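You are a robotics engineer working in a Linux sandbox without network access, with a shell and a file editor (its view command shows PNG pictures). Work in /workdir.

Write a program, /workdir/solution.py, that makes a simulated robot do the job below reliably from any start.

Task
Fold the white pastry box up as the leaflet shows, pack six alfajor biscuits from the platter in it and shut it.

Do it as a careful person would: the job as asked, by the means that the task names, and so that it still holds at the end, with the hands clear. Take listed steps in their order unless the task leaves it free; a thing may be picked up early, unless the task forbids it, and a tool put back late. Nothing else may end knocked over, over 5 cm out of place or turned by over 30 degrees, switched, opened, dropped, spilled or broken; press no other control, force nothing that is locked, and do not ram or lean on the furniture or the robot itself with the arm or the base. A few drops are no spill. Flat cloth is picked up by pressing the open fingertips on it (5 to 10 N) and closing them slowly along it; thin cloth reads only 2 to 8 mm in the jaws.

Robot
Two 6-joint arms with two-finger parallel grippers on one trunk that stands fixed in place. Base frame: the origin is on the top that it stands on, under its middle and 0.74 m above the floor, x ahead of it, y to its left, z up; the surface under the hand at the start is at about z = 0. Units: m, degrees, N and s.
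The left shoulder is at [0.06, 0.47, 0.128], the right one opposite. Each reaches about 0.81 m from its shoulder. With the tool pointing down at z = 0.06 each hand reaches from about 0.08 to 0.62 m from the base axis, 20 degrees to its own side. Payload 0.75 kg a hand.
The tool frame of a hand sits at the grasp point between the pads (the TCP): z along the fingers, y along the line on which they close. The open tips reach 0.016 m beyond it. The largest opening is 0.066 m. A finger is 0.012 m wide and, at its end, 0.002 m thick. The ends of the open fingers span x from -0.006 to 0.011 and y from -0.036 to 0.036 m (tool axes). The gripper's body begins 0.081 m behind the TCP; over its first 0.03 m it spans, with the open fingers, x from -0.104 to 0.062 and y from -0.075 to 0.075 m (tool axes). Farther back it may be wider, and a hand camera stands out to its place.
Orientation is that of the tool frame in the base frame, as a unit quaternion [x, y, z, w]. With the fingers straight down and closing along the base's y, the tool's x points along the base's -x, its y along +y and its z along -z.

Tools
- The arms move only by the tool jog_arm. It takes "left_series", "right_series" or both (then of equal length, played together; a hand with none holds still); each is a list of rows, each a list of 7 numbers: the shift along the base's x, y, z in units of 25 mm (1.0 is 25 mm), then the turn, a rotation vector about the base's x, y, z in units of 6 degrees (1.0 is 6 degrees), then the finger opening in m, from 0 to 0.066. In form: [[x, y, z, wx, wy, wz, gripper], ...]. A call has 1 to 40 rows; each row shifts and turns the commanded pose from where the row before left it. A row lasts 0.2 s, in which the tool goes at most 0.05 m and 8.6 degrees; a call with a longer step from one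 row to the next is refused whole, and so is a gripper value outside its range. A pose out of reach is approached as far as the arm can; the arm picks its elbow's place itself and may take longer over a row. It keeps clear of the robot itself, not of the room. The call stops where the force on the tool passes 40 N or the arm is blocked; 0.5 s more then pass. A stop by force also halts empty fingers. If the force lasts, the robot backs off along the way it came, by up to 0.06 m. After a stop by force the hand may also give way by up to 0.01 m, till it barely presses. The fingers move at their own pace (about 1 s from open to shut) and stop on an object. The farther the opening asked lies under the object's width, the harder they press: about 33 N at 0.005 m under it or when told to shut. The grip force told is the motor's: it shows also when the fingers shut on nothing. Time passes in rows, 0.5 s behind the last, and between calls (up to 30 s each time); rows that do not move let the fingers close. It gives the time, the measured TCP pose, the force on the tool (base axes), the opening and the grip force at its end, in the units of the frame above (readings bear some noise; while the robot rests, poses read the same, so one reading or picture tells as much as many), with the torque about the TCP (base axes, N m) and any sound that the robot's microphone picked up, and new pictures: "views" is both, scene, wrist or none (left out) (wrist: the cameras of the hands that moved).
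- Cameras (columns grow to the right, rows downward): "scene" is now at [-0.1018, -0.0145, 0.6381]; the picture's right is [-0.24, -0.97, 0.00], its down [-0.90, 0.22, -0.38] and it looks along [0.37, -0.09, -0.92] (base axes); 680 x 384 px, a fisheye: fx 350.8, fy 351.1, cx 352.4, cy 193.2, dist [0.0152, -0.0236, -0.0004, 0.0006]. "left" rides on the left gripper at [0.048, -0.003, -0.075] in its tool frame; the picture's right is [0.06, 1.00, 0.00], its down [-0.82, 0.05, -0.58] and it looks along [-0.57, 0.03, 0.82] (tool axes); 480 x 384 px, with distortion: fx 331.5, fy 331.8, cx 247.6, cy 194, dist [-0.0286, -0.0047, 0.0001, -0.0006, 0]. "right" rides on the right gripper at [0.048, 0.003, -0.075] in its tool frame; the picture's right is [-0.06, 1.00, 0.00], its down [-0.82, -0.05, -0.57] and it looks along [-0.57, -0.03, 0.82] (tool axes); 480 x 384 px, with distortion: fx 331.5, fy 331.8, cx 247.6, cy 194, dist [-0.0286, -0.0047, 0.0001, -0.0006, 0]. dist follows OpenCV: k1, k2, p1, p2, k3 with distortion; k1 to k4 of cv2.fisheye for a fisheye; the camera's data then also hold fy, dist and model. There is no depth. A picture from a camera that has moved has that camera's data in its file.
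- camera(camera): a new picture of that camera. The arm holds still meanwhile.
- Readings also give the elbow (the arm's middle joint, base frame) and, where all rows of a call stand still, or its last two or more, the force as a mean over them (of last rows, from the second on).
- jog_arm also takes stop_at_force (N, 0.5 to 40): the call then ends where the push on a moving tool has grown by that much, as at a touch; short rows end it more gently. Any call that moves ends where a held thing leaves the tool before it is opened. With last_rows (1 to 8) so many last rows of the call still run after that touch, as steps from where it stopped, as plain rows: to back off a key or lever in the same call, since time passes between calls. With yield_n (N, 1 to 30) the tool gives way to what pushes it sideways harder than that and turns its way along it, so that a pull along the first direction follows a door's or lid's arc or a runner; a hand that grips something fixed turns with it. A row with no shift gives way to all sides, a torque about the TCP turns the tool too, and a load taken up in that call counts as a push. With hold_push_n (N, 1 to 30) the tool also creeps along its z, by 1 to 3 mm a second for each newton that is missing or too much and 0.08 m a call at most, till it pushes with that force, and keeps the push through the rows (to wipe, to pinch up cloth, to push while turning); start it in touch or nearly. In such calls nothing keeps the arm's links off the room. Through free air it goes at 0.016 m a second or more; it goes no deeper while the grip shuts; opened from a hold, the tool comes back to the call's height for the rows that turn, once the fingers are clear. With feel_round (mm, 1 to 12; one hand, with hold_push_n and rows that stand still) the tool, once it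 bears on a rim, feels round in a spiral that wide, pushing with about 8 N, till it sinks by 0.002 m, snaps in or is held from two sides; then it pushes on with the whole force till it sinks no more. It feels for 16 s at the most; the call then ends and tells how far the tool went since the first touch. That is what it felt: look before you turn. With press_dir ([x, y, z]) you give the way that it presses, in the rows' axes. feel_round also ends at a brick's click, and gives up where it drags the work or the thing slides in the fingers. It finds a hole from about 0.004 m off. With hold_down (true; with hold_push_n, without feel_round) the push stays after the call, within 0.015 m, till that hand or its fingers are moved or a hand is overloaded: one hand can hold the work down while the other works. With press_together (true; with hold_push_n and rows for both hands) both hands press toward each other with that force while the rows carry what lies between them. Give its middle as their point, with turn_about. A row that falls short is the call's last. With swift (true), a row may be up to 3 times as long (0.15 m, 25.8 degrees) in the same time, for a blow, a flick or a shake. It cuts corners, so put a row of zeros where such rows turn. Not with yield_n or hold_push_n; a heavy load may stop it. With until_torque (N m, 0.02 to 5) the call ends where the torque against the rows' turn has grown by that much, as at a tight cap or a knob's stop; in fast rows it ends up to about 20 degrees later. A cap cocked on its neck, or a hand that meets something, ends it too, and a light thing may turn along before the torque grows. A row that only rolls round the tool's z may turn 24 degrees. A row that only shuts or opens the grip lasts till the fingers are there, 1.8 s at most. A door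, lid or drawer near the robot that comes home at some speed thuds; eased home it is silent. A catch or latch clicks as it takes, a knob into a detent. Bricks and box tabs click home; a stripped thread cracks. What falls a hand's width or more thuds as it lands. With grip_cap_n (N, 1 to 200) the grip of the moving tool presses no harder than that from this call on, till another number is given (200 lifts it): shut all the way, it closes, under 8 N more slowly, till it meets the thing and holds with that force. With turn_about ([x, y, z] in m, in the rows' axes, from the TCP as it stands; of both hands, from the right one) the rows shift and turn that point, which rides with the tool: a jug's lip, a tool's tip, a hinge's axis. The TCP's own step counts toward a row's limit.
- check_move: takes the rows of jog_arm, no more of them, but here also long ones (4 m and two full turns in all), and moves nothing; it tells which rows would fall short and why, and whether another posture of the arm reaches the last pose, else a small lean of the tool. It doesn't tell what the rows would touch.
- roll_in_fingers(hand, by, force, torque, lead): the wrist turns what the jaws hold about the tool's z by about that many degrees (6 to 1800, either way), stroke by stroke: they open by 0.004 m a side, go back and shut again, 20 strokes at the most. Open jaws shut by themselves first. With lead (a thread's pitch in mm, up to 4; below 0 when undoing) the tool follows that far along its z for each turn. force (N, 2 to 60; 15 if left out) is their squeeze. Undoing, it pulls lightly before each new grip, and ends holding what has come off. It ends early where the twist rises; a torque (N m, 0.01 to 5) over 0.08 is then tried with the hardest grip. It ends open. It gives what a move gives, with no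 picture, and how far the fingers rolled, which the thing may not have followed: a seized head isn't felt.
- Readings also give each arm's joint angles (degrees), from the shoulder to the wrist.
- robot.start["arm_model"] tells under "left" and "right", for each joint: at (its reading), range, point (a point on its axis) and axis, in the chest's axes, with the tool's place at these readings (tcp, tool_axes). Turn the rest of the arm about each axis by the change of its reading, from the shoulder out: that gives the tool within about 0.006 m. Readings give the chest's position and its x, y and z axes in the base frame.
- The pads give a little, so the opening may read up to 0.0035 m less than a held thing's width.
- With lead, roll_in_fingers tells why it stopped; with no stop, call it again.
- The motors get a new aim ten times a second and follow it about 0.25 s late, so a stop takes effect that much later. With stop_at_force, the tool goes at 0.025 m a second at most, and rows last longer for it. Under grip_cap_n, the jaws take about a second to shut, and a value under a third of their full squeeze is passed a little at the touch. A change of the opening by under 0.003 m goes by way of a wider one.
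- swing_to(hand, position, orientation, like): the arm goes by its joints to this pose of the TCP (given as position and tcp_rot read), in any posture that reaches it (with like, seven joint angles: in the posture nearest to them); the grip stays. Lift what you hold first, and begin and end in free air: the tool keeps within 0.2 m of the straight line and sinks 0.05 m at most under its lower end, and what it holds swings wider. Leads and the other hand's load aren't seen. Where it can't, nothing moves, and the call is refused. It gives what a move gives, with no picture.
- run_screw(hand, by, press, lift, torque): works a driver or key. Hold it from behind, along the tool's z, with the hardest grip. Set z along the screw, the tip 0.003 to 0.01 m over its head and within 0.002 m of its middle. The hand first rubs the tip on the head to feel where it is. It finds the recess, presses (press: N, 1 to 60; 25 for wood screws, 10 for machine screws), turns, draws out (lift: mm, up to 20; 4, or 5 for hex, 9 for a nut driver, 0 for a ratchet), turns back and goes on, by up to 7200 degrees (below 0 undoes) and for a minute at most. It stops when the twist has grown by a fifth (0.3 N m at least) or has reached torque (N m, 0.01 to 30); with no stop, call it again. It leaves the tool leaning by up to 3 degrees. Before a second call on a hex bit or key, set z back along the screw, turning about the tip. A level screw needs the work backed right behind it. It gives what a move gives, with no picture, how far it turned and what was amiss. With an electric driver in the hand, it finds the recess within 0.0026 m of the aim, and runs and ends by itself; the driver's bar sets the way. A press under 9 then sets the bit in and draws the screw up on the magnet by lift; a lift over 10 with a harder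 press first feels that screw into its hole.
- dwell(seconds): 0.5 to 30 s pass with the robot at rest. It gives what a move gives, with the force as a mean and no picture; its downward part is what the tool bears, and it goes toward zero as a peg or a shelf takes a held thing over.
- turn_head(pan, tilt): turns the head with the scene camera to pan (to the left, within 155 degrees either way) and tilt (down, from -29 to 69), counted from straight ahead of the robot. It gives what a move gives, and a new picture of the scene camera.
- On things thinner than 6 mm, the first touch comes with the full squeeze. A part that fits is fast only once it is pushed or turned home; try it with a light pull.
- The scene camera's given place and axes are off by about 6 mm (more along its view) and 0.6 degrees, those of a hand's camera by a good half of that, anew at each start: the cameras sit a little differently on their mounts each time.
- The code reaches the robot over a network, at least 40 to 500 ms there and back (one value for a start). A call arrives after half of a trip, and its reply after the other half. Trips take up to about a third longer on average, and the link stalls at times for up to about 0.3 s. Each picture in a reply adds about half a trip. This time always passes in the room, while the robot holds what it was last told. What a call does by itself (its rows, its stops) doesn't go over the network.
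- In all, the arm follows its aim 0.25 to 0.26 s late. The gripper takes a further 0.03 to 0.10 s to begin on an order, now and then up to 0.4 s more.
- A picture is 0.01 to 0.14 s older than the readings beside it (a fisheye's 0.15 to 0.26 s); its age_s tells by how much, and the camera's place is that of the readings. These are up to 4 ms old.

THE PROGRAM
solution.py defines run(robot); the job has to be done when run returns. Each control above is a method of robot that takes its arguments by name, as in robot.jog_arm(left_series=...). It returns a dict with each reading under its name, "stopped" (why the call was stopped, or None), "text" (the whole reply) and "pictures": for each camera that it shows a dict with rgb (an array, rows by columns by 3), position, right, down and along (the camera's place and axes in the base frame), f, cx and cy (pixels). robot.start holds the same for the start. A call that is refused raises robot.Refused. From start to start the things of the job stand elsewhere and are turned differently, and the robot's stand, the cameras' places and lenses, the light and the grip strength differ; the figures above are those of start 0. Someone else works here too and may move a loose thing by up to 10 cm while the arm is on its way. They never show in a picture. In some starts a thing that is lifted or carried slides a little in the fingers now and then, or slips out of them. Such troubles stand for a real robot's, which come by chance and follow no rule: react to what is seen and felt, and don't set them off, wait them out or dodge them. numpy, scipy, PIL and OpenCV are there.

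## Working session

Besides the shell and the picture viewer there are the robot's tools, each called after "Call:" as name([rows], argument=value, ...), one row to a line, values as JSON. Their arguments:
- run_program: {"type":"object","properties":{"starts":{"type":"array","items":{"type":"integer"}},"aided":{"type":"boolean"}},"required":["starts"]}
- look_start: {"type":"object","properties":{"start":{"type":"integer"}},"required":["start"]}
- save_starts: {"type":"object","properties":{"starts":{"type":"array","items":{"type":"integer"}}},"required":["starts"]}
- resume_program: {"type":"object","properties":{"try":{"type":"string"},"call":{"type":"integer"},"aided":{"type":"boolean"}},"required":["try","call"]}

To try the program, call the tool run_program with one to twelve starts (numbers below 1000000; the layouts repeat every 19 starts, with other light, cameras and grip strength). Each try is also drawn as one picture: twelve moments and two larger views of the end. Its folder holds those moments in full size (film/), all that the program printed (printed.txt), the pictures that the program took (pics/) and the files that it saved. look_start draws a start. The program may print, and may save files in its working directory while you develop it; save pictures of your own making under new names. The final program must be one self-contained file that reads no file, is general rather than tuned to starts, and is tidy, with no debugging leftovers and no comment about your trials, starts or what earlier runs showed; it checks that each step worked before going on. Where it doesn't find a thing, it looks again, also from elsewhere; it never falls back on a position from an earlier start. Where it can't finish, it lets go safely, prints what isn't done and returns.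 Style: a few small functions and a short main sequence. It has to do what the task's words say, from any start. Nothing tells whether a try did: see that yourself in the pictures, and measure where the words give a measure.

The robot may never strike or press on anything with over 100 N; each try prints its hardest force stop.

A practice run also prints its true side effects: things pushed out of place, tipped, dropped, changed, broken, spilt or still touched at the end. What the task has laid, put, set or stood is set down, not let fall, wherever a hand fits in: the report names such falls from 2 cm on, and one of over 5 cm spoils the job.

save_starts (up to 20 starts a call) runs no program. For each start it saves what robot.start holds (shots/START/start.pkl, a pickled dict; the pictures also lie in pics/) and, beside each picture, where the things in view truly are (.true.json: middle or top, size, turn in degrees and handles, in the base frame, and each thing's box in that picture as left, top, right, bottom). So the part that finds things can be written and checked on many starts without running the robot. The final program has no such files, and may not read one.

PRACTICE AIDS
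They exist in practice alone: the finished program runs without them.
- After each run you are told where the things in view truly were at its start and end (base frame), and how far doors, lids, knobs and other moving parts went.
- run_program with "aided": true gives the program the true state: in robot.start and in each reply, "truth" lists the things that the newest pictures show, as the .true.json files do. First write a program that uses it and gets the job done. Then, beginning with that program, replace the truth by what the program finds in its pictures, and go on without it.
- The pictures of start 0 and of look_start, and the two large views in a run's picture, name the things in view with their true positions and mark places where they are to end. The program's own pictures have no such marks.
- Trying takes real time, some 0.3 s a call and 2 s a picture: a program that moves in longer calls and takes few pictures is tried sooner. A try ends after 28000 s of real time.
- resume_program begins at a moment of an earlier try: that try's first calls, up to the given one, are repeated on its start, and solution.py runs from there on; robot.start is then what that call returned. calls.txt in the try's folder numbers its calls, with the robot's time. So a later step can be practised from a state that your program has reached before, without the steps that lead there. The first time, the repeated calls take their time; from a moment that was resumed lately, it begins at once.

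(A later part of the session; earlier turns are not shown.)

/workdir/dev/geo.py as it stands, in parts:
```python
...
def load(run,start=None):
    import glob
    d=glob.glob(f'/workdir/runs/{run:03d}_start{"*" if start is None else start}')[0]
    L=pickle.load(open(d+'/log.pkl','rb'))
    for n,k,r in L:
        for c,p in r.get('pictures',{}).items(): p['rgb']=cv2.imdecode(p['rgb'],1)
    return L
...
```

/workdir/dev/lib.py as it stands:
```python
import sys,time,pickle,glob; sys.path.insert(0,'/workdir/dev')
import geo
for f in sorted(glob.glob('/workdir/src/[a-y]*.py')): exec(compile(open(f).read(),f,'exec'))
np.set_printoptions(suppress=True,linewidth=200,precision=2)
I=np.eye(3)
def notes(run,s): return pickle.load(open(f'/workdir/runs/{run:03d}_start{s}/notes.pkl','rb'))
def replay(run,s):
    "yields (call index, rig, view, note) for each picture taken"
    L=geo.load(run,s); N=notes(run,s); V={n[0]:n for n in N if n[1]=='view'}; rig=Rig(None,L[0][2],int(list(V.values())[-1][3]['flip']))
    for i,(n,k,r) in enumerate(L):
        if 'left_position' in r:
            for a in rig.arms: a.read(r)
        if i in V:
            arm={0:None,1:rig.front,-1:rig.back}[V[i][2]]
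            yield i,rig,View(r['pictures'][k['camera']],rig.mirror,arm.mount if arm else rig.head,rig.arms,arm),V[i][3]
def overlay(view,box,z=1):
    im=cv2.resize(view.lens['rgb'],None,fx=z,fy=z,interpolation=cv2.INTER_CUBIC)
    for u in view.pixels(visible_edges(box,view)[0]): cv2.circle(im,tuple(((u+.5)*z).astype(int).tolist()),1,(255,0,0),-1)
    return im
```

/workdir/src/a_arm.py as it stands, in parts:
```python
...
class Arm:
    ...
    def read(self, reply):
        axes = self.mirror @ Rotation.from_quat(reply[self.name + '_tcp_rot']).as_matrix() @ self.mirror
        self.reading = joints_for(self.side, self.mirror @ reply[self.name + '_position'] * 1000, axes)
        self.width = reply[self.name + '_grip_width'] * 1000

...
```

```bash
cd /workdir; cat > /tmp/m1.py <<'EOF'
import glob,pickle,numpy as np
np.set_printoptions(suppress=True,linewidth=200,precision=0)
for d in sorted(glob.glob('/workdir/runs/042_*')):
    L=pickle.load(open(d+'/log.pkl','rb')); pos={}; out=[]
    for i,(n,k,r) in enumerate(L):
        for x in r.get('truth',[]):
            if 'centre' not in x or (x['name'].startswith('white pastry box') and len(x['name'])>17): continue
            c=np.array(x['centre'])*1000; nm=x['name']
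            if nm in pos and np.linalg.norm(c-pos[nm])>12: out.append(f"{i}:{nm[:12]}{c-pos[nm]}")
            pos[nm]=c
    print(d[-8:],len(L),out)
print(list(pos))
EOF
python3 /tmp/m1.py; ls runs | head -60 | tr '\n' ' '; cat runs/042_start4/log.txt | cut -c1-170 | head -40
```

```text
2_start0 7 ['0:alfajor bisc[-84.  65.   0.]', '0:alfajor bisc[  9. -74.   0.]', '0:alfajor bisc[140.  92.   0.]', '0:alfajor bisc[  9. -74.   0.]', '0:alfajor bisc[-83.  65.   0.]', '1:alfajor bisc[  9. -74.   0.]', '1:alfajor bisc[-84.  65.   0.]', '1:alfajor bisc[  9. -74.   0.]', '1:alfajor bisc[140.  92.   0.]', '1:alfajor bisc[  9. -74.   0.]', '1:alfajor bisc[-83.  65.   0.]', '2:alfajor bisc[  9. -74.   0.]', '2:alfajor bisc[-84.  65.   0.]', '2:alfajor bisc[  9. -74.   0.]', '2:alfajor bisc[140.  92.   0.]', '2:alfajor bisc[  9. -74.   0.]', '2:alfajor bisc[-83.  65.   0.]', '3:alfajor bisc[  9. -74.   0.]', '3:alfajor bisc[-84.  65.   0.]', '3:alfajor bisc[  9. -74.   0.]', '3:alfajor bisc[140.  92.   0.]', '3:alfajor bisc[  9. -74.   0.]', '3:alfajor bisc[-83.  65.   0.]', '4:alfajor bisc[  9. -74.   0.]', '4:alfajor bisc[-84.  65.   0.]', '4:alfajor bisc[  9. -74.   0.]', '4:alfajor bisc[140.  92.   0.]', '4:alfajor bisc[  9. -74.   0.]', '4:alfajor bisc[-83.  65.   0.]', '5:alfajor bisc[  9. -74.   0.]', '5:alfajor bisc[-84.  65.   0.]', '5:alfajor bisc[  9. -74.   0.]', '5:alfajor bisc[140.  92.   0.]', '5:alfajor bisc[  9. -74.   0.]', '5:alfajor bisc[-83.  65.   0.]', '6:alfajor bisc[  9. -74.   0.]', '6:alfajor bisc[-84.  65.   0.]', '6:alfajor bisc[  9. -74.   0.]', '6:alfajor bisc[140.  92.   0.]', '6:alfajor bisc[  9. -74.   0.]', '6:alfajor bisc[-83.  65.   0.]']
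_start13 11 ['0:alfajor bisc[16. 73.  0.]', '0:alfajor bisc[-74.  15.   0.]', '0:alfajor bisc[-15. -72.   0.]', '0:alfajor bisc[-74.  16.   0.]', '0:alfajor bisc[16. 72.  0.]', '1:alfajor bisc[ 131. -104.    0.]', '1:alfajor bisc[16. 73.  0.]', '1:alfajor bisc[-74.  15.   0.]', '1:alfajor bisc[-15. -72.   0.]', '1:alfajor bisc[-74.  16.   0.]', '1:alfajor bisc[16. 72.  0.]', '2:alfajor bisc[ 131. -104.    0.]', '2:alfajor bisc[16. 73.  0.]', '2:alfajor bisc[-74.  15.   0.]', '2:alfajor bisc[-15. -72.   0.]', '2:alfajor bisc[-74.  16.   0.]', '2:alfajor bisc[16. 72.  0.]', '3:alfajor bisc[ 131. -104.    0.]', '3:alfajor bisc[16. 73.  0.]', '3:alfajor bisc[-74.  15.   0.]', '3:alfajor bisc[-15. -72.   0.]', '3:alfajor bisc[-74.  16.   0.]', '3:alfajor bisc[16. 72.  0.]', '4:alfajor bisc[ 131. -104.    0.]', '4:alfajor bisc[16. 73.  0.]', '4:alfajor bisc[-74.  15.   0.]', '4:alfajor bisc[-15. -72.   0.]', '4:alfajor bisc[-74.  16.   0.]', '4:alfajor bisc[16. 72.  0.]', '5:alfajor bisc[ 131. -104.    0.]', '5:alfajor bisc[16. 73.  0.]', '5:alfajor bisc[-74.  15.   0.]', '5:alfajor bisc[-15. -72.   0.]', '5:alfajor bisc[-74.  16.   0.]', '5:alfajor bisc[16. 72.  0.]', '6:alfajor bisc[ 131. -104.    0.]', '6:alfajor bisc[16. 73.  0.]', '6:alfajor bisc[-74.  15.   0.]', '6:alfajor bisc[-15. -72.   0.]', '6:alfajor bisc[-74.  16.   0.]', '6:alfajor bisc[16. 72.  0.]', '7:alfajor bisc[ 131. -104.    0.]', '7:alfajor bisc[16. 73.  0.]', '7:alfajor bisc[-74.  15.   0.]', '7:alfajor bisc[-15. -72.   0.]', '7:alfajor bisc[-74.  16.   0.]', '7:alfajor bisc[16. 72.  0.]', '8:alfajor bisc[ 131. -104.    0.]', '8:alfajor bisc[16. 73.  0.]', '8:alfajor bisc[-74.  15.   0.]', '8:alfajor bisc[-15. -72.   0.]', '8:alfajor bisc[-74.  16.   0.]', '8:alfajor bisc[16. 72.  0.]', '9:alfajor bisc[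 131. -104.    0.]', '9:alfajor bisc[16. 73.  0.]', '9:alfajor bisc[-74.  15.   0.]', '9:alfajor bisc[-15. -72.   0.]', '9:alfajor bisc[-74.  16.   0.]', '9:alfajor bisc[16. 72.  0.]', '10:white pastry[-36.  35.   0.]', '10:alfajor bisc[ 131. -104.    0.]', '10:alfajor bisc[16. 73.  0.]', '10:alfajor bisc[-74.  15.   0.]', '10:alfajor bisc[-15. -72.   0.]', '10:alfajor bisc[-74.  16.   0.]', '10:alfajor bisc[16. 72.  0.]']
_start14 63 ['0:alfajor bisc[-10. -74.   0.]', '0:alfajor bisc[-65.  83.   0.]', '0:alfajor bisc[140. -92.   0.]', '0:alfajor bisc[-149.   19.    0.]', '0:alfajor bisc[158.  54.   0.]', '1:alfajor bisc[-74.  10.   0.]', '1:alfajor bisc[-10. -74.   0.]', '1:alfajor bisc[-65.  83.   0.]', '1:alfajor bisc[140. -92.   0.]', '1:alfajor bisc[-149.   19.    0.]', '1:alfajor bisc[158.  54.   0.]', '2:alfajor bisc[-74.  10.   0.]', '2:alfajor bisc[-10. -74.   0.]', '2:alfajor bisc[-65.  83.   0.]', '2:alfajor bisc[140. -92.   0.]', '2:alfajor bisc[-149.   19.    0.]', '2:alfajor bisc[158.  54.   0.]', '3:alfajor bisc[-74.  10.   0.]', '3:alfajor bisc[-10. -74.   0.]', '3:alfajor bisc[-65.  83.   0.]', '3:alfajor bisc[140. -92.   0.]', '3:alfajor bisc[-149.   19.    0.]', '3:alfajor bisc[158.  54.   0.]', '4:alfajor bisc[-74.  10.   0.]', '4:alfajor bisc[-10. -74.   0.]', '4:alfajor bisc[-65.  83.   0.]', '4:alfajor bisc[140. -92.   0.]', '4:alfajor bisc[-149.   19.    0.]', '4:alfajor bisc[158.  54.   0.]', '5:alfajor bisc[-74.  10.   0.]', '5:alfajor bisc[-10. -74.   0.]', '5:alfajor bisc[-65.  83.   0.]', '5:alfajor bisc[140. -92.   0.]', '5:alfajor bisc[-149.   19.    0.]', '5:alfajor bisc[158.  54.   0.]', '6:alfajor bisc[-74.  10.   0.]', '6:alfajor bisc[-10. -74.   0.]', '6:alfajor bisc[-65.  83.   0.]', '6:alfajor bisc[140. -92.   0.]', '6:alfajor bisc[-149.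   19.    0.]', '6:alfajor bisc[158.  54.   0.]', '7:alfajor bisc[-74.  10.   0.]', '7:alfajor bisc[-10. -74.   0.]', '7:alfajor bisc[-65.  83.   0.]', '7:alfajor bisc[140. -92.   0.]', '7:alfajor bisc[-149.   19.    0.]', '7:alfajor bisc[158.  54.   0.]', '8:alfajor bisc[-74.  10.   0.]', '8:alfajor bisc[-10. -74.   0.]', '8:alfajor bisc[-65.  83.   0.]', '8:alfajor bisc[140. -92.   0.]', '8:alfajor bisc[-149.   19.    0.]', '8:alfajor bisc[158.  54.   0.]', '9:white pastry[27. 30.  0.]', '9:alfajor bisc[-74.  10.   0.]', '9:alfajor bisc[-10. -74.   0.]', '9:alfajor bisc[-65.  83.   0.]', '9:alfajor bisc[140. -92.   0.]', '9:alfajor bisc[-149.   19.    0.]', '9:alfajor bisc[158.  54.   0.]', '10:alfajor bisc[-74.  10.   0.]', '10:alfajor bisc[-10. -74.   0.]', '10:alfajor bisc[-65.  83.   0.]', '10:alfajor bisc[140. -92.   0.]', '10:alfajor bisc[-149.   19.    0.]', '10:alfajor bisc[158.  54.   0.]', '11:alfajor bisc[-74.  10.   0.]', '11:alfajor bisc[-10. -74.   0.]', '11:alfajor bisc[-65.  83.   0.]', '11:alfajor bisc[140. -92.   0.]', '11:alfajor bisc[-149.   19.    0.]', '11:alfajor bisc[158.  54.   0.]', '12:alfajor bisc[-74.  10.   0.]', '12:alfajor bisc[-10. -74.   0.]', '12:alfajor bisc[-65.  83.   0.]', '12:alfajor bisc[140. -92.   0.]', '12:alfajor bisc[-149.   19.    0.]', '12:alfajor bisc[158.  54.   0.]', '13:alfajor bisc[-74.  10.   0.]', '13:alfajor bisc[-10. -74.   0.]', '13:alfajor bisc[-65.  83.   0.]', '13:alfajor bisc[140. -92.   0.]', '13:alfajor bisc[-149.   19.    0.]', '13:alfajor bisc[158.  54.   0.]', '14:alfajor bisc[-74.  10.   0.]', '14:alfajor bisc[-10. -74.   0.]', '14:alfajor bisc[-65.  83.   0.]', '14:alfajor bisc[140. -92.   0.]', '14:alfajor bisc[-149.   19.    0.]', '14:alfajor bisc[158.  54.   0.]', '15:alfajor bisc[-74.  10.   0.]',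 '15:alfajor bisc[-10. -74.   0.]', '15:alfajor bisc[-65.  83.   0.]', '15:alfajor bisc[140. -92.   0.]', '15:alfajor bisc[-149.   19.    0.]', '15:alfajor bisc[158.  54.   0.]', '16:alfajor bisc[-74.  10.   0.]', '16:alfajor bisc[-10. -74.   0.]', '16:alfajor bisc[-65.  83.   0.]', '16:alfajor bisc[140. -92.   0.]', '16:alfajor bisc[-149.   19.    0.]', '16:alfajor bisc[158.  54.   0.]', '17:alfajor bisc[-74.  10.   0.]', '17:alfajor bisc[-10. -74.   0.]', '17:alfajor bisc[-65.  83.   0.]', '17:alfajor bisc[140. -92.   0.]', '17:alfajor bisc[-149.   19.    0.]', '17:alfajor bisc[158.  54.   0.]', '18:alfajor bisc[-74.  10.   0.]', '18:alfajor bisc[-10. -74.   0.]', '18:alfajor bisc[-65.  83.   0.]', '18:alfajor bisc[140. -92.   0.]', '18:alfajor bisc[-149.   19.    0.]', '18:alfajor bisc[158.  54.   0.]', '19:alfajor bisc[-74.  10.   0.]', '19:alfajor bisc[-10. -74.   0.]', '19:alfajor bisc[-65.  83.   0.]', '19:alfajor bisc[140. -92.   0.]', '19:alfajor bisc[-149.   19.    0.]', '19:alfajor bisc[158.  54.   0.]', '20:alfajor bisc[-74.  10.   0.]', '20:alfajor bisc[-10. -74.   0.]', '20:alfajor bisc[-65.  83.   0.]', '20:alfajor bisc[140. -92.   0.]', '20:alfajor bisc[-149.   19.    0.]', '20:alfajor bisc[158.  54.   0.]', '21:alfajor bisc[-74.  10.   0.]', '21:alfajor bisc[-10. -74.   0.]', '21:alfajor bisc[-65.  83.   0.]', '21:alfajor bisc[140. -92.   0.]', '21:alfajor bisc[-149.   19.    0.]', '21:alfajor bisc[158.  54.   0.]', '22:alfajor bisc[-74.  10.   0.]', '22:alfajor bisc[-10. -74.   0.]', '22:alfajor bisc[-65.  83.   0.]', '22:alfajor bisc[140. -92.   0.]', '22:alfajor bisc[-149.   19.    0.]', '22:alfajor bisc[158.  54.   0.]', '23:alfajor bisc[-74.  10.   0.]', '23:alfajor bisc[-10. -74.   0.]', '23:alfajor bisc[-65.  83.   0.]', '23:alfajor bisc[140. -92.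   0.]', '23:alfajor bisc[-149.   19.    0.]', '23:alfajor bisc[158.  54.   0.]', '24:alfajor bisc[-74.  10.   0.]', '24:alfajor bisc[-10. -74.   0.]', '24:alfajor bisc[-65.  83.   0.]', '24:alfajor bisc[140. -92.   0.]', '24:alfajor bisc[-149.   19.    0.]', '24:alfajor bisc[158.  54.   0.]', '25:alfajor bisc[-74.  10.   0.]', '25:alfajor bisc[-10. -74.   0.]', '25:alfajor bisc[-65.  83.   0.]', '25:alfajor bisc[140. -92.   0.]', '25:alfajor bisc[-149.   19.    0.]', '25:alfajor bisc[158.  54.   0.]', '26:alfajor bisc[-74.  10.   0.]', '26:alfajor bisc[-10. -74.   0.]', '26:alfajor bisc[-65.  83.   0.]', '26:alfajor bisc[140. -92.   0.]', '26:alfajor bisc[-149.   19.    0.]', '26:alfajor bisc[158.  54.   0.]', '27:alfajor bisc[-74.  10.   0.]', '27:alfajor bisc[-10. -74.   0.]', '27:alfajor bisc[-65.  83.   0.]', '27:alfajor bisc[140. -92.   0.]', '27:alfajor bisc[-149.   19.    0.]', '27:alfajor bisc[158.  54.   0.]', '28:alfajor bisc[-74.  10.   0.]', '28:alfajor bisc[-10. -74.   0.]', '28:alfajor bisc[-65.  83.   0.]', '28:alfajor bisc[140. -92.   0.]', '28:alfajor bisc[-149.   19.    0.]', '28:alfajor bisc[158.  54.   0.]', '29:alfajor bisc[-74.  10.   0.]', '29:alfajor bisc[-10. -74.   0.]', '29:alfajor bisc[-65.  83.   0.]', '29:alfajor bisc[140. -92.   0.]', '29:alfajor bisc[-149.   19.    0.]', '29:alfajor bisc[158.  54.   0.]', '30:alfajor bisc[-74.  10.   0.]', '30:alfajor bisc[-10. -74.   0.]', '30:alfajor bisc[-65.  83.   0.]', '30:alfajor bisc[140. -92.   0.]', '30:alfajor bisc[-149.   19.    0.]', '30:alfajor bisc[158.  54.   0.]', '31:alfajor bisc[-74.  10.   0.]', '31:alfajor bisc[-10. -74.   0.]', '31:alfajor bisc[-65.  83.   0.]', '31:alfajor bisc[140. -92.   0.]', '31:alfajor bisc[-149.   19.    0.]', '31:alfajor bisc[158.  54.   0.]', '32:alfajor bisc[-74.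  10.   0.]', '32:alfajor bisc[-10. -74.   0.]', '32:alfajor bisc[-65.  83.   0.]', '32:alfajor bisc[140. -92.   0.]', '32:alfajor bisc[-149.   19.    0.]', '32:alfajor bisc[158.  54.   0.]', '33:alfajor bisc[-74.  10.   0.]', '33:alfajor bisc[-10. -74.   0.]', '33:alfajor bisc[-65.  83.   0.]', '33:alfajor bisc[140. -92.   0.]', '33:alfajor bisc[-149.   19.    0.]', '33:alfajor bisc[158.  54.   0.]', '34:alfajor bisc[-74.  10.   0.]', '34:alfajor bisc[-10. -74.   0.]', '34:alfajor bisc[-65.  83.   0.]', '34:alfajor bisc[140. -92.   0.]', '34:alfajor bisc[-149.   19.    0.]', '34:alfajor bisc[158.  54.   0.]', '35:alfajor bisc[-74.  10.   0.]', '35:alfajor bisc[-10. -74.   0.]', '35:alfajor bisc[-65.  83.   0.]', '35:alfajor bisc[140. -92.   0.]', '35:alfajor bisc[-149.   19.    0.]', '35:alfajor bisc[158.  54.   0.]', '36:alfajor bisc[-74.  10.   0.]', '36:alfajor bisc[-10. -74.   0.]', '36:alfajor bisc[-65.  83.   0.]', '36:alfajor bisc[140. -92.   0.]', '36:alfajor bisc[-149.   19.    0.]', '36:alfajor bisc[158.  54.   0.]', '37:alfajor bisc[-74.  10.   0.]', '37:alfajor bisc[-10. -74.   0.]', '37:alfajor bisc[-65.  83.   0.]', '37:alfajor bisc[140. -92.   0.]', '37:alfajor bisc[-149.   19.    0.]', '37:alfajor bisc[158.  54.   0.]', '38:alfajor bisc[-74.  10.   0.]', '38:alfajor bisc[-10. -74.   0.]', '38:alfajor bisc[-65.  83.   0.]', '38:alfajor bisc[140. -92.   0.]', '38:alfajor bisc[-149.   19.    0.]', '38:alfajor bisc[158.  54.   0.]', '39:alfajor bisc[-74.  10.   0.]', '39:alfajor bisc[-10. -74.   0.]', '39:alfajor bisc[-65.  83.   0.]', '39:alfajor bisc[140. -92.   0.]', '39:alfajor bisc[-149.   19.    0.]', '39:alfajor bisc[158.  54.   0.]', '40:alfajor bisc[-74.  10.   0.]', '40:alfajor bisc[-10. -74.   0.]', '40:alfajor bisc[-65.  83.   0.]', '40:alfajor bisc[140.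 -92.   0.]', '40:alfajor bisc[-149.   19.    0.]', '40:alfajor bisc[158.  54.   0.]', '41:alfajor bisc[-74.  10.   0.]', '41:alfajor bisc[-10. -74.   0.]', '41:alfajor bisc[-65.  83.   0.]', '41:alfajor bisc[140. -92.   0.]', '41:alfajor bisc[-149.   19.    0.]', '41:alfajor bisc[158.  54.   0.]', '42:alfajor bisc[-74.  10.   0.]', '42:alfajor bisc[-10. -74.   0.]', '42:alfajor bisc[-65.  83.   0.]', '42:alfajor bisc[140. -92.   0.]', '42:alfajor bisc[-149.   19.    0.]', '42:alfajor bisc[158.  54.   0.]', '43:alfajor bisc[-74.  10.   0.]', '43:alfajor bisc[-10. -74.   0.]', '43:alfajor bisc[-65.  83.   0.]', '43:alfajor bisc[140. -92.   0.]', '43:alfajor bisc[-149.   19.    0.]', '43:alfajor bisc[158.  54.   0.]', '44:alfajor bisc[-74.  10.   0.]', '44:alfajor bisc[-10. -74.   0.]', '44:alfajor bisc[-65.  83.   0.]', '44:alfajor bisc[140. -92.   0.]', '44:alfajor bisc[-149.   19.    0.]', '44:alfajor bisc[158.  54.   0.]', '45:alfajor bisc[-74.  10.   0.]', '45:alfajor bisc[-10. -74.   0.]', '45:alfajor bisc[-65.  83.   0.]', '45:alfajor bisc[140. -92.   0.]', '45:alfajor bisc[-149.   19.    0.]', '45:alfajor bisc[158.  54.   0.]', '46:alfajor bisc[-74.  10.   0.]', '46:alfajor bisc[-10. -74.   0.]', '46:alfajor bisc[-65.  83.   0.]', '46:alfajor bisc[140. -92.   0.]', '46:alfajor bisc[-149.   19.    0.]', '46:alfajor bisc[158.  54.   0.]', '47:alfajor bisc[-74.  10.   0.]', '47:alfajor bisc[-10. -74.   0.]', '47:alfajor bisc[-65.  83.   0.]', '47:alfajor bisc[140. -92.   0.]', '47:alfajor bisc[-149.   19.    0.]', '47:alfajor bisc[158.  54.   0.]', '48:alfajor bisc[-74.  10.   0.]', '48:alfajor bisc[-10. -74.   0.]', '48:alfajor bisc[-65.  83.   0.]', '48:alfajor bisc[140. -92.   0.]', '48:alfajor bisc[-149.   19.    0.]', '48:alfajor bisc[158.  54.   0.]', '49:alfajor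 bisc[-74.  10.   0.]', '49:alfajor bisc[-10. -74.   0.]', '49:alfajor bisc[-65.  83.   0.]', '49:alfajor bisc[140. -92.   0.]', '49:alfajor bisc[-149.   19.    0.]', '49:alfajor bisc[158.  54.   0.]', '50:alfajor bisc[-74.  10.   0.]', '50:alfajor bisc[-10. -74.   0.]', '50:alfajor bisc[-65.  83.   0.]', '50:alfajor bisc[140. -92.   0.]', '50:alfajor bisc[-149.   19.    0.]', '50:alfajor bisc[158.  54.   0.]', '51:alfajor bisc[-74.  10.   0.]', '51:alfajor bisc[-10. -74.   0.]', '51:alfajor bisc[-65.  83.   0.]', '51:alfajor bisc[140. -92.   0.]', '51:alfajor bisc[-149.   19.    0.]', '51:alfajor bisc[158.  54.   0.]', '52:alfajor bisc[-74.  10.   0.]', '52:alfajor bisc[-10. -74.   0.]', '52:alfajor bisc[-65.  83.   0.]', '52:alfajor bisc[140. -92.   0.]', '52:alfajor bisc[-149.   19.    0.]', '52:alfajor bisc[158.  54.   0.]', '53:alfajor bisc[-74.  10.   0.]', '53:alfajor bisc[-10. -74.   0.]', '53:alfajor bisc[-65.  83.   0.]', '53:alfajor bisc[140. -92.   0.]', '53:alfajor bisc[-149.   19.    0.]', '53:alfajor bisc[158.  54.   0.]', '54:alfajor bisc[-74.  10.   0.]', '54:alfajor bisc[-10. -74.   0.]', '54:alfajor bisc[-65.  83.   0.]', '54:alfajor bisc[140. -92.   0.]', '54:alfajor bisc[-149.   19.    0.]', '54:alfajor bisc[158.  54.   0.]', '55:alfajor bisc[-74.  10.   0.]', '55:alfajor bisc[-10. -74.   0.]', '55:alfajor bisc[-65.  83.   0.]', '55:alfajor bisc[140. -92.   0.]', '55:alfajor bisc[-149.   19.    0.]', '55:alfajor bisc[158.  54.   0.]', '56:alfajor bisc[-74.  10.   0.]', '56:alfajor bisc[-10. -74.   0.]', '56:alfajor bisc[-65.  83.   0.]', '56:alfajor bisc[140. -92.   0.]', '56:alfajor bisc[-149.   19.    0.]', '56:alfajor bisc[158.  54.   0.]', '57:alfajor bisc[-74.  10.   0.]', '57:alfajor bisc[-10. -74.   0.]', '57:alfajor bisc[-65.  83.   0.]', '57:alfajor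 bisc[140. -92.   0.]', '57:alfajor bisc[-149.   19.    0.]', '57:alfajor bisc[158.  54.   0.]', '58:alfajor bisc[-74.  10.   0.]', '58:alfajor bisc[-10. -74.   0.]', '58:alfajor bisc[-65.  83.   0.]', '58:alfajor bisc[140. -92.   0.]', '58:alfajor bisc[-149.   19.    0.]', '58:alfajor bisc[158.  54.   0.]', '59:alfajor bisc[-74.  10.   0.]', '59:alfajor bisc[-10. -74.   0.]', '59:alfajor bisc[-65.  83.   0.]', '59:alfajor bisc[140. -92.   0.]', '59:alfajor bisc[-149.   19.    0.]', '59:alfajor bisc[158.  54.   0.]', '60:alfajor bisc[-74.  10.   0.]', '60:alfajor bisc[-10. -74.   0.]', '60:alfajor bisc[-65.  83.   0.]', '60:alfajor bisc[140. -92.   0.]', '60:alfajor bisc[-149.   19.    0.]', '60:alfajor bisc[158.  54.   0.]', '61:alfajor bisc[-74.  10.   0.]', '61:alfajor bisc[-10. -74.   0.]', '61:alfajor bisc[-65.  83.   0.]', '61:alfajor bisc[140. -92.   0.]', '61:alfajor bisc[-149.   19.    0.]', '61:alfajor bisc[158.  54.   0.]', '62:alfajor bisc[-74.  10.   0.]', '62:alfajor bisc[-10. -74.   0.]', '62:alfajor bisc[-65.  83.   0.]', '62:alfajor bisc[140. -92.   0.]', '62:alfajor bisc[-149.   19.    0.]', '62:alfajor bisc[158.  54.   0.]']
< truncated lines 4-10 >
....  0.]', '28:alfajor bisc[150.   2.   0.]', '29:alfajor bisc[-75.  -1.   0.]', '29:alfajor bisc[ 76. -73.   0.]', '29:alfajor bisc[-75.  -1.   0.]', '29:alfajor bisc[-75.  -1.   0.]', '29:alfajor bisc[-1. 74.  0.]', '29:alfajor bisc[150.   2.   0.]', '30:alfajor bisc[-75.  -1.   0.]', '30:alfajor bisc[ 76. -73.   0.]', '30:alfajor bisc[-75.  -1.   0.]', '30:alfajor bisc[-75.  -1.   0.]', '30:alfajor bisc[-1. 74.  0.]', '30:alfajor bisc[150.   2.   0.]', '31:alfajor bisc[-75.  -1.   0.]', '31:alfajor bisc[ 76. -73.   0.]', '31:alfajor bisc[-75.  -1.   0.]', '31:alfajor bisc[-75.  -1.   0.]', '31:alfajor bisc[-1.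 74.  0.]', '31:alfajor bisc[150.   2.   0.]', '32:alfajor bisc[-75.  -1.   0.]', '32:alfajor bisc[ 76. -73.   0.]', '32:alfajor bisc[-75.  -1.   0.]', '32:alfajor bisc[-75.  -1.   0.]', '32:alfajor bisc[-1. 74.  0.]', '32:alfajor bisc[150.   2.   0.]', '33:alfajor bisc[-75.  -1.   0.]', '33:alfajor bisc[ 76. -73.   0.]', '33:alfajor bisc[-75.  -1.   0.]', '33:alfajor bisc[-75.  -1.   0.]', '33:alfajor bisc[-1. 74.  0.]', '33:alfajor bisc[150.   2.   0.]', '34:alfajor bisc[-75.  -1.   0.]', '34:alfajor bisc[ 76. -73.   0.]', '34:alfajor bisc[-75.  -1.   0.]', '34:alfajor bisc[-75.  -1.   0.]', '34:alfajor bisc[-1. 74.  0.]', '34:alfajor bisc[150.   2.   0.]', '35:alfajor bisc[-75.  -1.   0.]', '35:alfajor bisc[ 76. -73.   0.]', '35:alfajor bisc[-75.  -1.   0.]', '35:alfajor bisc[-75.  -1.   0.]', '35:alfajor bisc[-1. 74.  0.]', '35:alfajor bisc[150.   2.   0.]', '36:alfajor bisc[-75.  -1.   0.]', '36:alfajor bisc[ 76. -73.   0.]', '36:alfajor bisc[-75.  -1.   0.]', '36:alfajor bisc[-75.  -1.   0.]', '36:alfajor bisc[-1. 74.  0.]', '36:alfajor bisc[150.   2.   0.]', '37:alfajor bisc[-75.  -1.   0.]', '37:alfajor bisc[ 76. -73.   0.]', '37:alfajor bisc[-75.  -1.   0.]', '37:alfajor bisc[-75.  -1.   0.]', '37:alfajor bisc[-1. 74.  0.]', '37:alfajor bisc[150.   2.   0.]', '38:alfajor bisc[-75.  -1.   0.]', '38:alfajor bisc[ 76. -73.   0.]', '38:alfajor bisc[-75.  -1.   0.]', '38:alfajor bisc[-75.  -1.   0.]', '38:alfajor bisc[-1. 74.  0.]', '38:alfajor bisc[150.   2.   0.]', '39:alfajor bisc[-75.  -1.   0.]', '39:alfajor bisc[ 76. -73.   0.]', '39:alfajor bisc[-75.  -1.   0.]', '39:alfajor bisc[-75.  -1.   0.]', '39:alfajor bisc[-1. 74.  0.]', '39:alfajor bisc[150.   2.   0.]', '40:alfajor bisc[-75.  -1.   0.]', '40:alfajor bisc[ 76. -73.   0.]', '40:alfajor bisc[-75.  -1.   0.]',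 '40:alfajor bisc[-75.  -1.   0.]', '40:alfajor bisc[-1. 74.  0.]', '40:alfajor bisc[150.   2.   0.]', '41:alfajor bisc[-75.  -1.   0.]', '41:alfajor bisc[ 76. -73.   0.]', '41:alfajor bisc[-75.  -1.   0.]', '41:alfajor bisc[-75.  -1.   0.]', '41:alfajor bisc[-1. 74.  0.]', '41:alfajor bisc[150.   2.   0.]', '42:alfajor bisc[-75.  -1.   0.]', '42:alfajor bisc[ 76. -73.   0.]', '42:alfajor bisc[-75.  -1.   0.]', '42:alfajor bisc[-75.  -1.   0.]', '42:alfajor bisc[-1. 74.  0.]', '42:alfajor bisc[150.   2.   0.]', '43:alfajor bisc[-75.  -1.   0.]', '43:alfajor bisc[ 76. -73.   0.]', '43:alfajor bisc[-75.  -1.   0.]', '43:alfajor bisc[-75.  -1.   0.]', '43:alfajor bisc[-1. 74.  0.]', '43:alfajor bisc[150.   2.   0.]', '44:alfajor bisc[-75.  -1.   0.]', '44:alfajor bisc[ 76. -73.   0.]', '44:alfajor bisc[-75.  -1.   0.]', '44:alfajor bisc[-75.  -1.   0.]', '44:alfajor bisc[-1. 74.  0.]', '44:alfajor bisc[150.   2.   0.]', '45:alfajor bisc[-75.  -1.   0.]', '45:alfajor bisc[ 76. -73.   0.]', '45:alfajor bisc[-75.  -1.   0.]', '45:alfajor bisc[-75.  -1.   0.]', '45:alfajor bisc[-1. 74.  0.]', '45:alfajor bisc[150.   2.   0.]', '46:alfajor bisc[-75.  -1.   0.]', '46:alfajor bisc[ 76. -73.   0.]', '46:alfajor bisc[-75.  -1.   0.]', '46:alfajor bisc[-75.  -1.   0.]', '46:alfajor bisc[-1. 74.  0.]', '46:alfajor bisc[150.   2.   0.]', '47:alfajor bisc[-75.  -1.   0.]', '47:alfajor bisc[ 76. -73.   0.]', '47:alfajor bisc[-75.  -1.   0.]', '47:alfajor bisc[-75.  -1.   0.]', '47:alfajor bisc[-1. 74.  0.]', '47:alfajor bisc[150.   2.   0.]', '48:alfajor bisc[-75.  -1.   0.]', '48:alfajor bisc[ 76. -73.   0.]', '48:alfajor bisc[-75.  -1.   0.]', '48:alfajor bisc[-75.  -1.   0.]', '48:alfajor bisc[-1. 74.  0.]', '48:alfajor bisc[150.   2.   0.]', '49:alfajor bisc[-75.  -1.   0.]', '49:alfajor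 bisc[ 76. -73.   0.]', '49:alfajor bisc[-75.  -1.   0.]', '49:alfajor bisc[-75.  -1.   0.]', '49:alfajor bisc[-1. 74.  0.]', '49:alfajor bisc[150.   2.   0.]', '50:alfajor bisc[-75.  -1.   0.]', '50:alfajor bisc[ 76. -73.   0.]', '50:alfajor bisc[-75.  -1.   0.]', '50:alfajor bisc[-75.  -1.   0.]', '50:alfajor bisc[-1. 74.  0.]', '50:alfajor bisc[150.   2.   0.]', '51:alfajor bisc[-75.  -1.   0.]', '51:alfajor bisc[ 76. -73.   0.]', '51:alfajor bisc[-75.  -1.   0.]', '51:alfajor bisc[-75.  -1.   0.]', '51:alfajor bisc[-1. 74.  0.]', '51:alfajor bisc[150.   2.   0.]', '52:alfajor bisc[-75.  -1.   0.]', '52:alfajor bisc[ 76. -73.   0.]', '52:alfajor bisc[-75.  -1.   0.]', '52:alfajor bisc[-75.  -1.   0.]', '52:alfajor bisc[-1. 74.  0.]', '52:alfajor bisc[150.   2.   0.]', '53:alfajor bisc[-75.  -1.   0.]', '53:alfajor bisc[ 76. -73.   0.]', '53:alfajor bisc[-75.  -1.   0.]', '53:alfajor bisc[-75.  -1.   0.]', '53:alfajor bisc[-1. 74.  0.]', '53:alfajor bisc[150.   2.   0.]', '54:alfajor bisc[-75.  -1.   0.]', '54:alfajor bisc[ 76. -73.   0.]', '54:alfajor bisc[-75.  -1.   0.]', '54:alfajor bisc[-75.  -1.   0.]', '54:alfajor bisc[-1. 74.  0.]', '54:alfajor bisc[150.   2.   0.]', '55:alfajor bisc[-75.  -1.   0.]', '55:alfajor bisc[ 76. -73.   0.]', '55:alfajor bisc[-75.  -1.   0.]', '55:alfajor bisc[-75.  -1.   0.]', '55:alfajor bisc[-1. 74.  0.]', '55:alfajor bisc[150.   2.   0.]', '56:alfajor bisc[-75.  -1.   0.]', '56:alfajor bisc[ 76. -73.   0.]', '56:alfajor bisc[-75.  -1.   0.]', '56:alfajor bisc[-75.  -1.   0.]', '56:alfajor bisc[-1. 74.  0.]', '56:alfajor bisc[150.   2.   0.]', '57:alfajor bisc[-75.  -1.   0.]', '57:alfajor bisc[ 76. -73.   0.]', '57:alfajor bisc[-75.  -1.   0.]', '57:alfajor bisc[-75.  -1.   0.]', '57:alfajor bisc[-1. 74.  0.]', '57:alfajor bisc[150.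   2.   0.]', '58:alfajor bisc[-75.  -1.   0.]', '58:alfajor bisc[ 76. -73.   0.]', '58:alfajor bisc[-75.  -1.   0.]', '58:alfajor bisc[-75.  -1.   0.]', '58:alfajor bisc[-1. 74.  0.]', '58:alfajor bisc[150.   2.   0.]', '59:alfajor bisc[-75.  -1.   0.]', '59:alfajor bisc[ 76. -73.   0.]', '59:alfajor bisc[-75.  -1.   0.]', '59:alfajor bisc[-75.  -1.   0.]', '59:alfajor bisc[-1. 74.  0.]', '59:alfajor bisc[150.   2.   0.]']
['white pastry box', 'alfajor biscuit', 'platter']
002_start1 003_start18 004_start18 005_start12 006_start12 007_start1 007_start12 008_start12 009_start12 010_start12 011_start12 012_start12 013_start12 014_start12 015_start12 016_start12 017_start12 018_start12 019_start12 020_start12 021_start12 022_start12 023_start12 024_start12 025_start12 026_start12 027_start12 028_start12 029_start12 030_start12 031_start12 032_start12 033_start12 034_start12 035_start12 036_start12 037_start12 038_start12 039_start12 040_start12 041_start12 042_start0 042_start13 042_start14 042_start16 042_start17 042_start18 042_start4 042_start5 042_start7 042_start9 1 t4 _run_module_as_main>_run_code>begin>park F[280 280 150] e[-1.  -2.3  5.3] f[0 0 4] g40.0 K[ 280 -370  150] e[0.4 1.1 4.6] f[ 1 -1  5] g40.0   |  B[ 164.6 -119.7   79
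3    box [ 173.5 -119.8   78.6] moved [ -26.5 -119.8   78.6] err [ 8.8 -0.1 -0.6]
4    box [ 173.6 -119.8   78.6] moved [ 0.1 -0.  -0. ] err [ 8.9 -0.1 -0.6]
5 t12 _module_as_main>_run_code>bring_box>drag F[180 -32  19] e[-2.6  2.7 -1.5] f[ 0 -2  4] g0.0 K[ 128 -200   19] e[ 2.5 -1.9  1.3] f[1 0 6] g0.0   | 
6 t13 _module_as_main>_run_code>bring_box>drag F[180 -32   3] e[-2.6  1.5  3.9] f[-2  8 24] g0.0 K[ 128 -200    3] e[-2.1 -2.2  2. ] f[  0 -13  31] g0.0   |  B[ 164.9 -12
7 t15 _module_as_main>_run_code>bring_box>drag F[180 -32   7] e[-2.2  1.8  0.7] f[-3  5 -1] g0.0 K[ 128 -200    5] e[-1.9 -2.1  0.3] f[ 1 -6  3] g0.0   | 
8 t16 _module_as_main>_run_code>bring_box>drag F[180 -32   8] e[-2.2  1.9 -0.4] f[ 0  0 15] g0.0 K[ 128 -200    5] e[-2.2 -1.7 -0.1] f[ 3  2 14] g0.0   | 
9 t18 _module_as_main>_run_code>bring_box>drag F[156 -63   7] e[7.9 4.5 0.5] f[ 6 15 17] g0.0 K[ 207 -232    5] e[-2.7 -2.6 -1.1] f[-10  -6  16] g0.0   | NBE=1 B[ 199.3 -
10 t20 le_as_main>_run_code>bring_box>drag>lift F[156 -63  72] e[ 1.4  0.7 -2. ] f[ 0  0 -6] g0.0 K[ 207 -232   72] e[-2.2  0.  -1.2] f[ 0  0 -7] g0.0   | 
11 t25 _module_as_main>_run_code>bring_box>park F[280 280 150] e[-1.9  2.2  2. ] f[ 6 -6  0] g40.0 K[ 280 -370  150] e[0.4 1.1 0.9] f[-7 -2 -4] g40.0   | 
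12    box [ 206.6 -143.1   96.5] moved [  6.6  -3.1 -15.9] err [ 7.4 -0.2 -0.4]
13 t31 _module_as_main>_run_code>bring_box>drag F[218 -63  19] e[ 1.2  0.9 -1.3] f[1 0 4] g0.0 K[ 155 -228   19] e[-0.3 -0.7  0.3] f[2 0 5] g0.0   | 
14 t32 _module_as_main>_run_code>bring_box>drag F[218 -63   3] e[-1.5  0.3  4.1] f[ 1  3 18] g0.0 K[ 155 -228    3] e[-3.3 -1.2  1.2] f[ -6 -10  24] g0.0   | 
15 t34 _module_as_main>_run_code>bring_box>drag F[218 -63   7] e[-1.3  0.5  0.5] f[-1  4 -1] g0.0 K[ 155 -228    4] e[-2.9 -0.8  0.8] f[-3 -2  1] g0.0   | 
16 t35 _module_as_main>_run_code>bring_box>drag F[218 -63   8] e[-1.6  0.3 -0.4] f[-3 11 15] g0.0 K[ 155 -228    5] e[-2.4 -1.4 -0.6] f[3 6 2] g0.0   | 
17 t38 _module_as_main>_run_code>bring_box>drag F[155 -73   7] e[ 3.2 -0.4  0.4] f[ 5 16 15] g0.0 K[ 218 -237    5] e[-2.9 -1.7 -0.6] f[-12  -8  13] g0.0   |  B[ 210.1 -1
18 t40 le_as_main>_run_code>bring_box>drag>lift F[155 -73  72] e[ 0.4 -0.3 -1. ] f[ 0  0 -6] g0.0 K[ 218 -237   72] e[-2.3 -1.1 -0.1] f[ 0  0 -7] g0.0   | 
19 t44 _module_as_main>_run_code>bring_box>park F[280 280 150] e[ 0.5 -1.9  0.7] f[ 3 -4 -3] g40.0 K[ 280 -370  150] e[ 1.5  0.8 -0.1] f[-6 -1 -3] g40.0   | 
20    box [ 217.8 -144.8  122.5] moved [ 17.8  -4.8 -15.7] err [ 7.6  0.3 -0.5]
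21 t50 _module_as_main>_run_code>bring_box>drag F[223 -70  19] e[-2.  -0.3  1.8] f[ 0 -3  4] g0.0 K[ 179 -241   19] e[-1.4 -1.2 -0.1] f[1 1 6] g0.0   | 
22 t52 _module_as_main>_run_code>bring_box>drag F[223 -70   3] e[-2.  -0.3  4.2] f[-1  2 17] g0.0 K[ 179 -241    3] e[-1.5 -1.3  0.7] f[ -3 -10  29] g0.0   | 
23 t53 _module_as_main>_run_code>bring_box>drag F[223 -70   7] e[-1.4  0.6  0.5] f[-1  1  1] g0.0 K[ 179 -241    4] e[-1.3 -1.   0.3] f[ 0 -3  8] g0.0   | 
24 t54 _module_as_main>_run_code>bring_box>drag F[223 -70   8] e[-1.2  0.5 -0.7] f[ 2 -2 15] g0.0 K[ 179 -241    4] e[-1.3 -0.9 -0.1] f[ 2 -3 16] g0.0   | 
25 t57 _module_as_main>_run_code>bring_box>drag F[169 -72   7] e[-2.3  1.7  0.7] f[ 2 10 10] g0.0 K[ 212 -243    4] e[-0.   0.2  0.2] f[-12  -6  13] g0.0   |  B[ 210.9 -1
26 t58 le_as_main>_run_code>bring_box>drag>lift F[169 -72  72] e[ 0.8 -1.1 -1.3] f[ 0  0 -5] g0.0 K[ 212 -243   72] e[ 0.1 -0.8  0.2] f[-1  1 -7] g0.0   | 
27 t63 _module_as_main>_run_code>bring_box>park F[280 280 150] e[-0.5  1.2  1.8] f[ 7 -6  2] g40.0 K[ 280 -370  150] e[1.7 2.8 0.2] f[-5 -3 -4] g40.0   | 
28    box [ 219.1 -141.2  138. ] moved [ 19.1  -1.2 -13.3] err [ 7.9  0.7 -0.4]
29 t69 _module_as_main>_run_code>bring_box>drag F[237 -74  19] e[ 1.3 -1.3 -1.1] f[ 1 -2  3] g0.0 K[ 174 -238   19] e[ 0.2 -0.3 -0.7] f[0 1 6] g0.0   | 
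30 t70 _module_as_main>_run_code>bring_box>drag F[237 -74   3] e[-1.8  0.9  3.7] f[ 0  3 21] g0.0 K[ 174 -238    3] e[-3.2 -2.   1.1] f[ -5 -12  30] g0.0   | L=1
31 t72 _module_as_main>_run_code>bring_box>drag F[237 -74   7] e[-1.7  1.3  1.5] f[-3  7 -2] g0.0 K[ 174 -238    4] e[-3.  -2.   0.6] f[-3 -2 -2] g0.0   | L=0
32 t73 _module_as_main>_run_code>bring_box>drag F[237 -74   8] e[-1.6  1.2 -1.5] f[ 0  2 16] g0.0 K[ 174 -238    5] e[-3.1 -2.2  0. ] f[-1  4  3] g0.0   | 
33 t76 _module_as_main>_run_code>bring_box>drag F[168 -78   7] e[0.4 3.2 0.9] f[ 4 12 15] g0.0 K[ 232 -242    5] e[-4.1 -2.1 -1.1] f[-14  -8  13] g0.0   |  B[ 206.1 -143.
34 t78 le_as_main>_run_code>bring_box>drag>lift F[168 -78  72] e[ 0.9 -0.9 -1.2] f[ 0  1 -5] g0.0 K[ 232 -242   72] e[-0.6 -1.   0.2] f[ 1  0 -7] g0.0   | 
35 t83 _module_as_main>_run_code>bring_box>park F[280 280 150] e[-0.9  1.   2.4] f[ 4 -5 -1] g40.0 K[ 280 -370  150] e[ 0.1 -0.3 -1.4] f[-6 -2 -3] g40.0   | 
36    box [ 213.9 -141.7  163.6] moved [ 13.9  -1.7 -16.4] err [ 7.7  2.  -0.6]
37 t88 _module_as_main>_run_code>bring_box>drag F[221 -74  19] e[-0.  -1.  -0.4] f[ 2 -3  5] g0.0 K[ 196 -248   19] e[-1.7  0.6  0.5] f[2 0 6] g0.0   | 
38 t90 _module_as_main>_run_code>bring_box>drag F[221 -74   3] e[-3.2  1.1  3.9] f[-1  4 21] g0.0 K[ 196 -248    3] e[-3.1 -0.8  0.6] f[-4 -5 20] g0.0   | 
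39 t91 _module_as_main>_run_code>bring_box>drag F[221 -74   7] e[-1.9  1.6  0.7] f[-2  5  0] g0.0 K[ 196 -248    4] e[-3.1 -0.6  0.5] f[-1 -1  3] g0.0   | 
40 t93 _module_as_main>_run_code>bring_box>drag F[221 -74   8] e[-1.8  1.7 -0.9] f[ 0  1 16] g0.0 K[ 196 -248    4] e[-3.2 -1.3 -0.2] f[-3  0  7] g0.0   | 
41 t95 _module_as_main>_run_code>bring_box>drag F[187 -73   7] e[1.2 3.4 0.7] f[ 7 -6  8] g0.0 K[ 213 -247    4] e[-1.2 -0.8 -0.2] f[-14  -8  17] g0.0   |  B[ 202.2 -142.
```

```bash
cd /workdir; cat > /tmp/o1.py <<'EOF'
exec(open('/workdir/dev/lib.py').read())
import os
ab=lambda n:''.join(w[0] for w in n.split()).upper()
OUT=[]
for run in range(20,42):
    try: L=geo.load(run,12)
    except Exception as e: continue
    st={}
    for i,(n,k,r) in enumerate(L):
        T={x['name'][17:]:x for x in r.get('truth',[]) if x['name'].startswith('white pastry box')}
        for m,x in T.items():
            if 'now' in x: st[m.replace('lid ','').replace('left','far').replace('right','near')]=x['now']
        if 'scene' in r.get('pictures',{}) and '' in T and n=='camera':
            OUT.append((run,i,r,dict(st),T['']))
            print(run,i,(np.array(T['']['centre'][:2])*1000).round(),' '.join(f'{ab(m)}={a:.0f}' for m,a in st.items() if abs(a)>3))
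pickle.dump(OUT,open('/tmp/old.pkl','wb'))
EOF
python3 /tmp/o1.py | cut -c1-130 | tail -42
```

```text
20 36 [ 244. -125.] FS=69 NS=70
20 52 [ 245. -124.] FS=54 NFE=90 FFE=90 NS=54
20 69 [ 240. -133.] FBE=91 FS=59 NFE=90 FFE=90 NS=54 NBE=90
21 36 [ 247. -129.] FS=69 NS=70
21 53 [ 269. -113.] FBE=87 FS=55 NS=70 NBE=13
21 69 [ 271. -111.] FBE=83 FS=55 NFE=87 FFE=89 NS=62 NBE=13
22 23 [237. -98.] FBE=83 NBE=13 NS=70 FS=70
23 18 [240. -78.] FBE=83 IW=3 NS=70 FS=70 FFE=89 NFE=86 FW=26 NBE=13 WT=14
24 13 [ 240. -136.] 
26 13 [ 240. -136.] 
26 41 [ 246. -136.] FBE=-35 FS=86 NFE=-33 FFE=-35 NS=84 NBE=-33
26 58 [ 246. -136.] FBE=90 FS=82 NFE=-33 FFE=-35 NS=81 NBE=89
26 74 [ 246. -135.] FBE=90 FS=72 NFE=87 FFE=87 NS=77 NBE=89
26 89 [242. -79.] FBE=90 FS=72 IW=28 WT=7 FW=7 NFE=86 FFE=87 NS=77 NBE=89
26 110 [243. -77.] FBE=90 FS=72 IW=29 WT=8 FW=6 NFE=86 FFE=86 NS=77 NBE=89
27 10 [ 248. -138.] FBE=90 NBE=89 FS=88 NS=86 NFE=87
27 25 [243. -78.] FBE=90 NBE=89 FS=87 WT=8 IW=36 NS=85 NFE=86
29 29 [ 247. -146.] FBE=90 NBE=89 FS=88 FFE=86 NFE=86 NS=85
30 33 [ 250. -137.] FBE=90 NBE=89 FS=88 FFE=90 FW=52 NFE=90 NS=86 IW=31 WT=57
31 27 [ 248. -137.] FBE=90 NBE=89 FS=90 FFE=90 FW=90 NFE=90 NS=89 IW=107 WT=72
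32 14 [239. -34.] FBE=90 NBE=89 WT=80 IW=99 FW=90 NFE=90 FFE=90 NS=89 FS=89
32 65 [242. -32.] FW=92 FBE=90 NW=92 NBE=89 WT=80 IW=99 FW=90 NFE=90 FFE=90 NS=89 FS=89
33 18 [242. -32.] F=51 FW=92 WT=80 NW=92 FW=90 FFE=90 NBE=89 FBE=90 NS=89
36 41 [243. -31.] F=81 FW=92 WT=80 NW=92 FW=90 FFE=90 NBE=89 FBE=90 FS=89 NS=89 IW=99 NFE=90
39 41 [241. -30.] F=92 FW=92 WT=80 NW=92 FW=90 FFE=90 BW=90 FBE=90 NBE=89 FS=89 IW=99 NFE=90 NS=89
39 79 [243. -29.] F=92 FW=92 WT=80 NW=92 FW=90 FFE=90 BW=39 FBE=90 NBE=89 FS=89 IW=99 NFE=90 NS=89
39 106 [242. -28.] F=92 FW=92 L=53 WT=80 NW=92 FW=90 FFE=90 BW=90 FBE=90 NBE=89 FS=90 IW=99 NFE=90 NS=90
39 108 [242. -28.] F=92 FW=92 L=53 WT=80 NW=92 FW=90 FFE=90 BW=90 FBE=90 NBE=89 FS=90 IW=99 NFE=90 NS=90
40 65 [228. -90.] F=32 FW=92 L=62 WT=80 NW=92 FW=90 FFE=90 BW=89 FBE=90 NBE=89 FS=89 IW=99 NFE=90 NS=89
40 69 [228. -79.] F=32 FW=92 L=51 WT=80 NW=91 FW=90 FFE=90 BW=51 FBE=88 NBE=89 FS=89 IW=99 NFE=90 NS=89
40 71 [228. -79.] F=32 FW=92 L=51 WT=80 NW=91 FW=90 FFE=90 BW=51 FBE=88 NBE=89 FS=89 IW=99 NFE=90 NS=89
41 65 [238. -26.] F=85 FW=92 L=94 WT=80 NW=92 FW=90 FFE=90 BW=88 FBE=90 NBE=90 FS=89 IW=99 NFE=90 NS=89
41 69 [238. -26.] F=85 FW=92 L=94 WT=80 NW=92 FW=90 FFE=90 BW=88 FBE=90 NBE=90 FS=89 IW=99 NFE=90 NS=89
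41 71 [238. -26.] F=85 FW=92 L=94 WT=80 NW=92 FW=90 FFE=90 BW=88 FBE=90 NBE=90 FS=89 IW=99 NFE=90 NS=89
```

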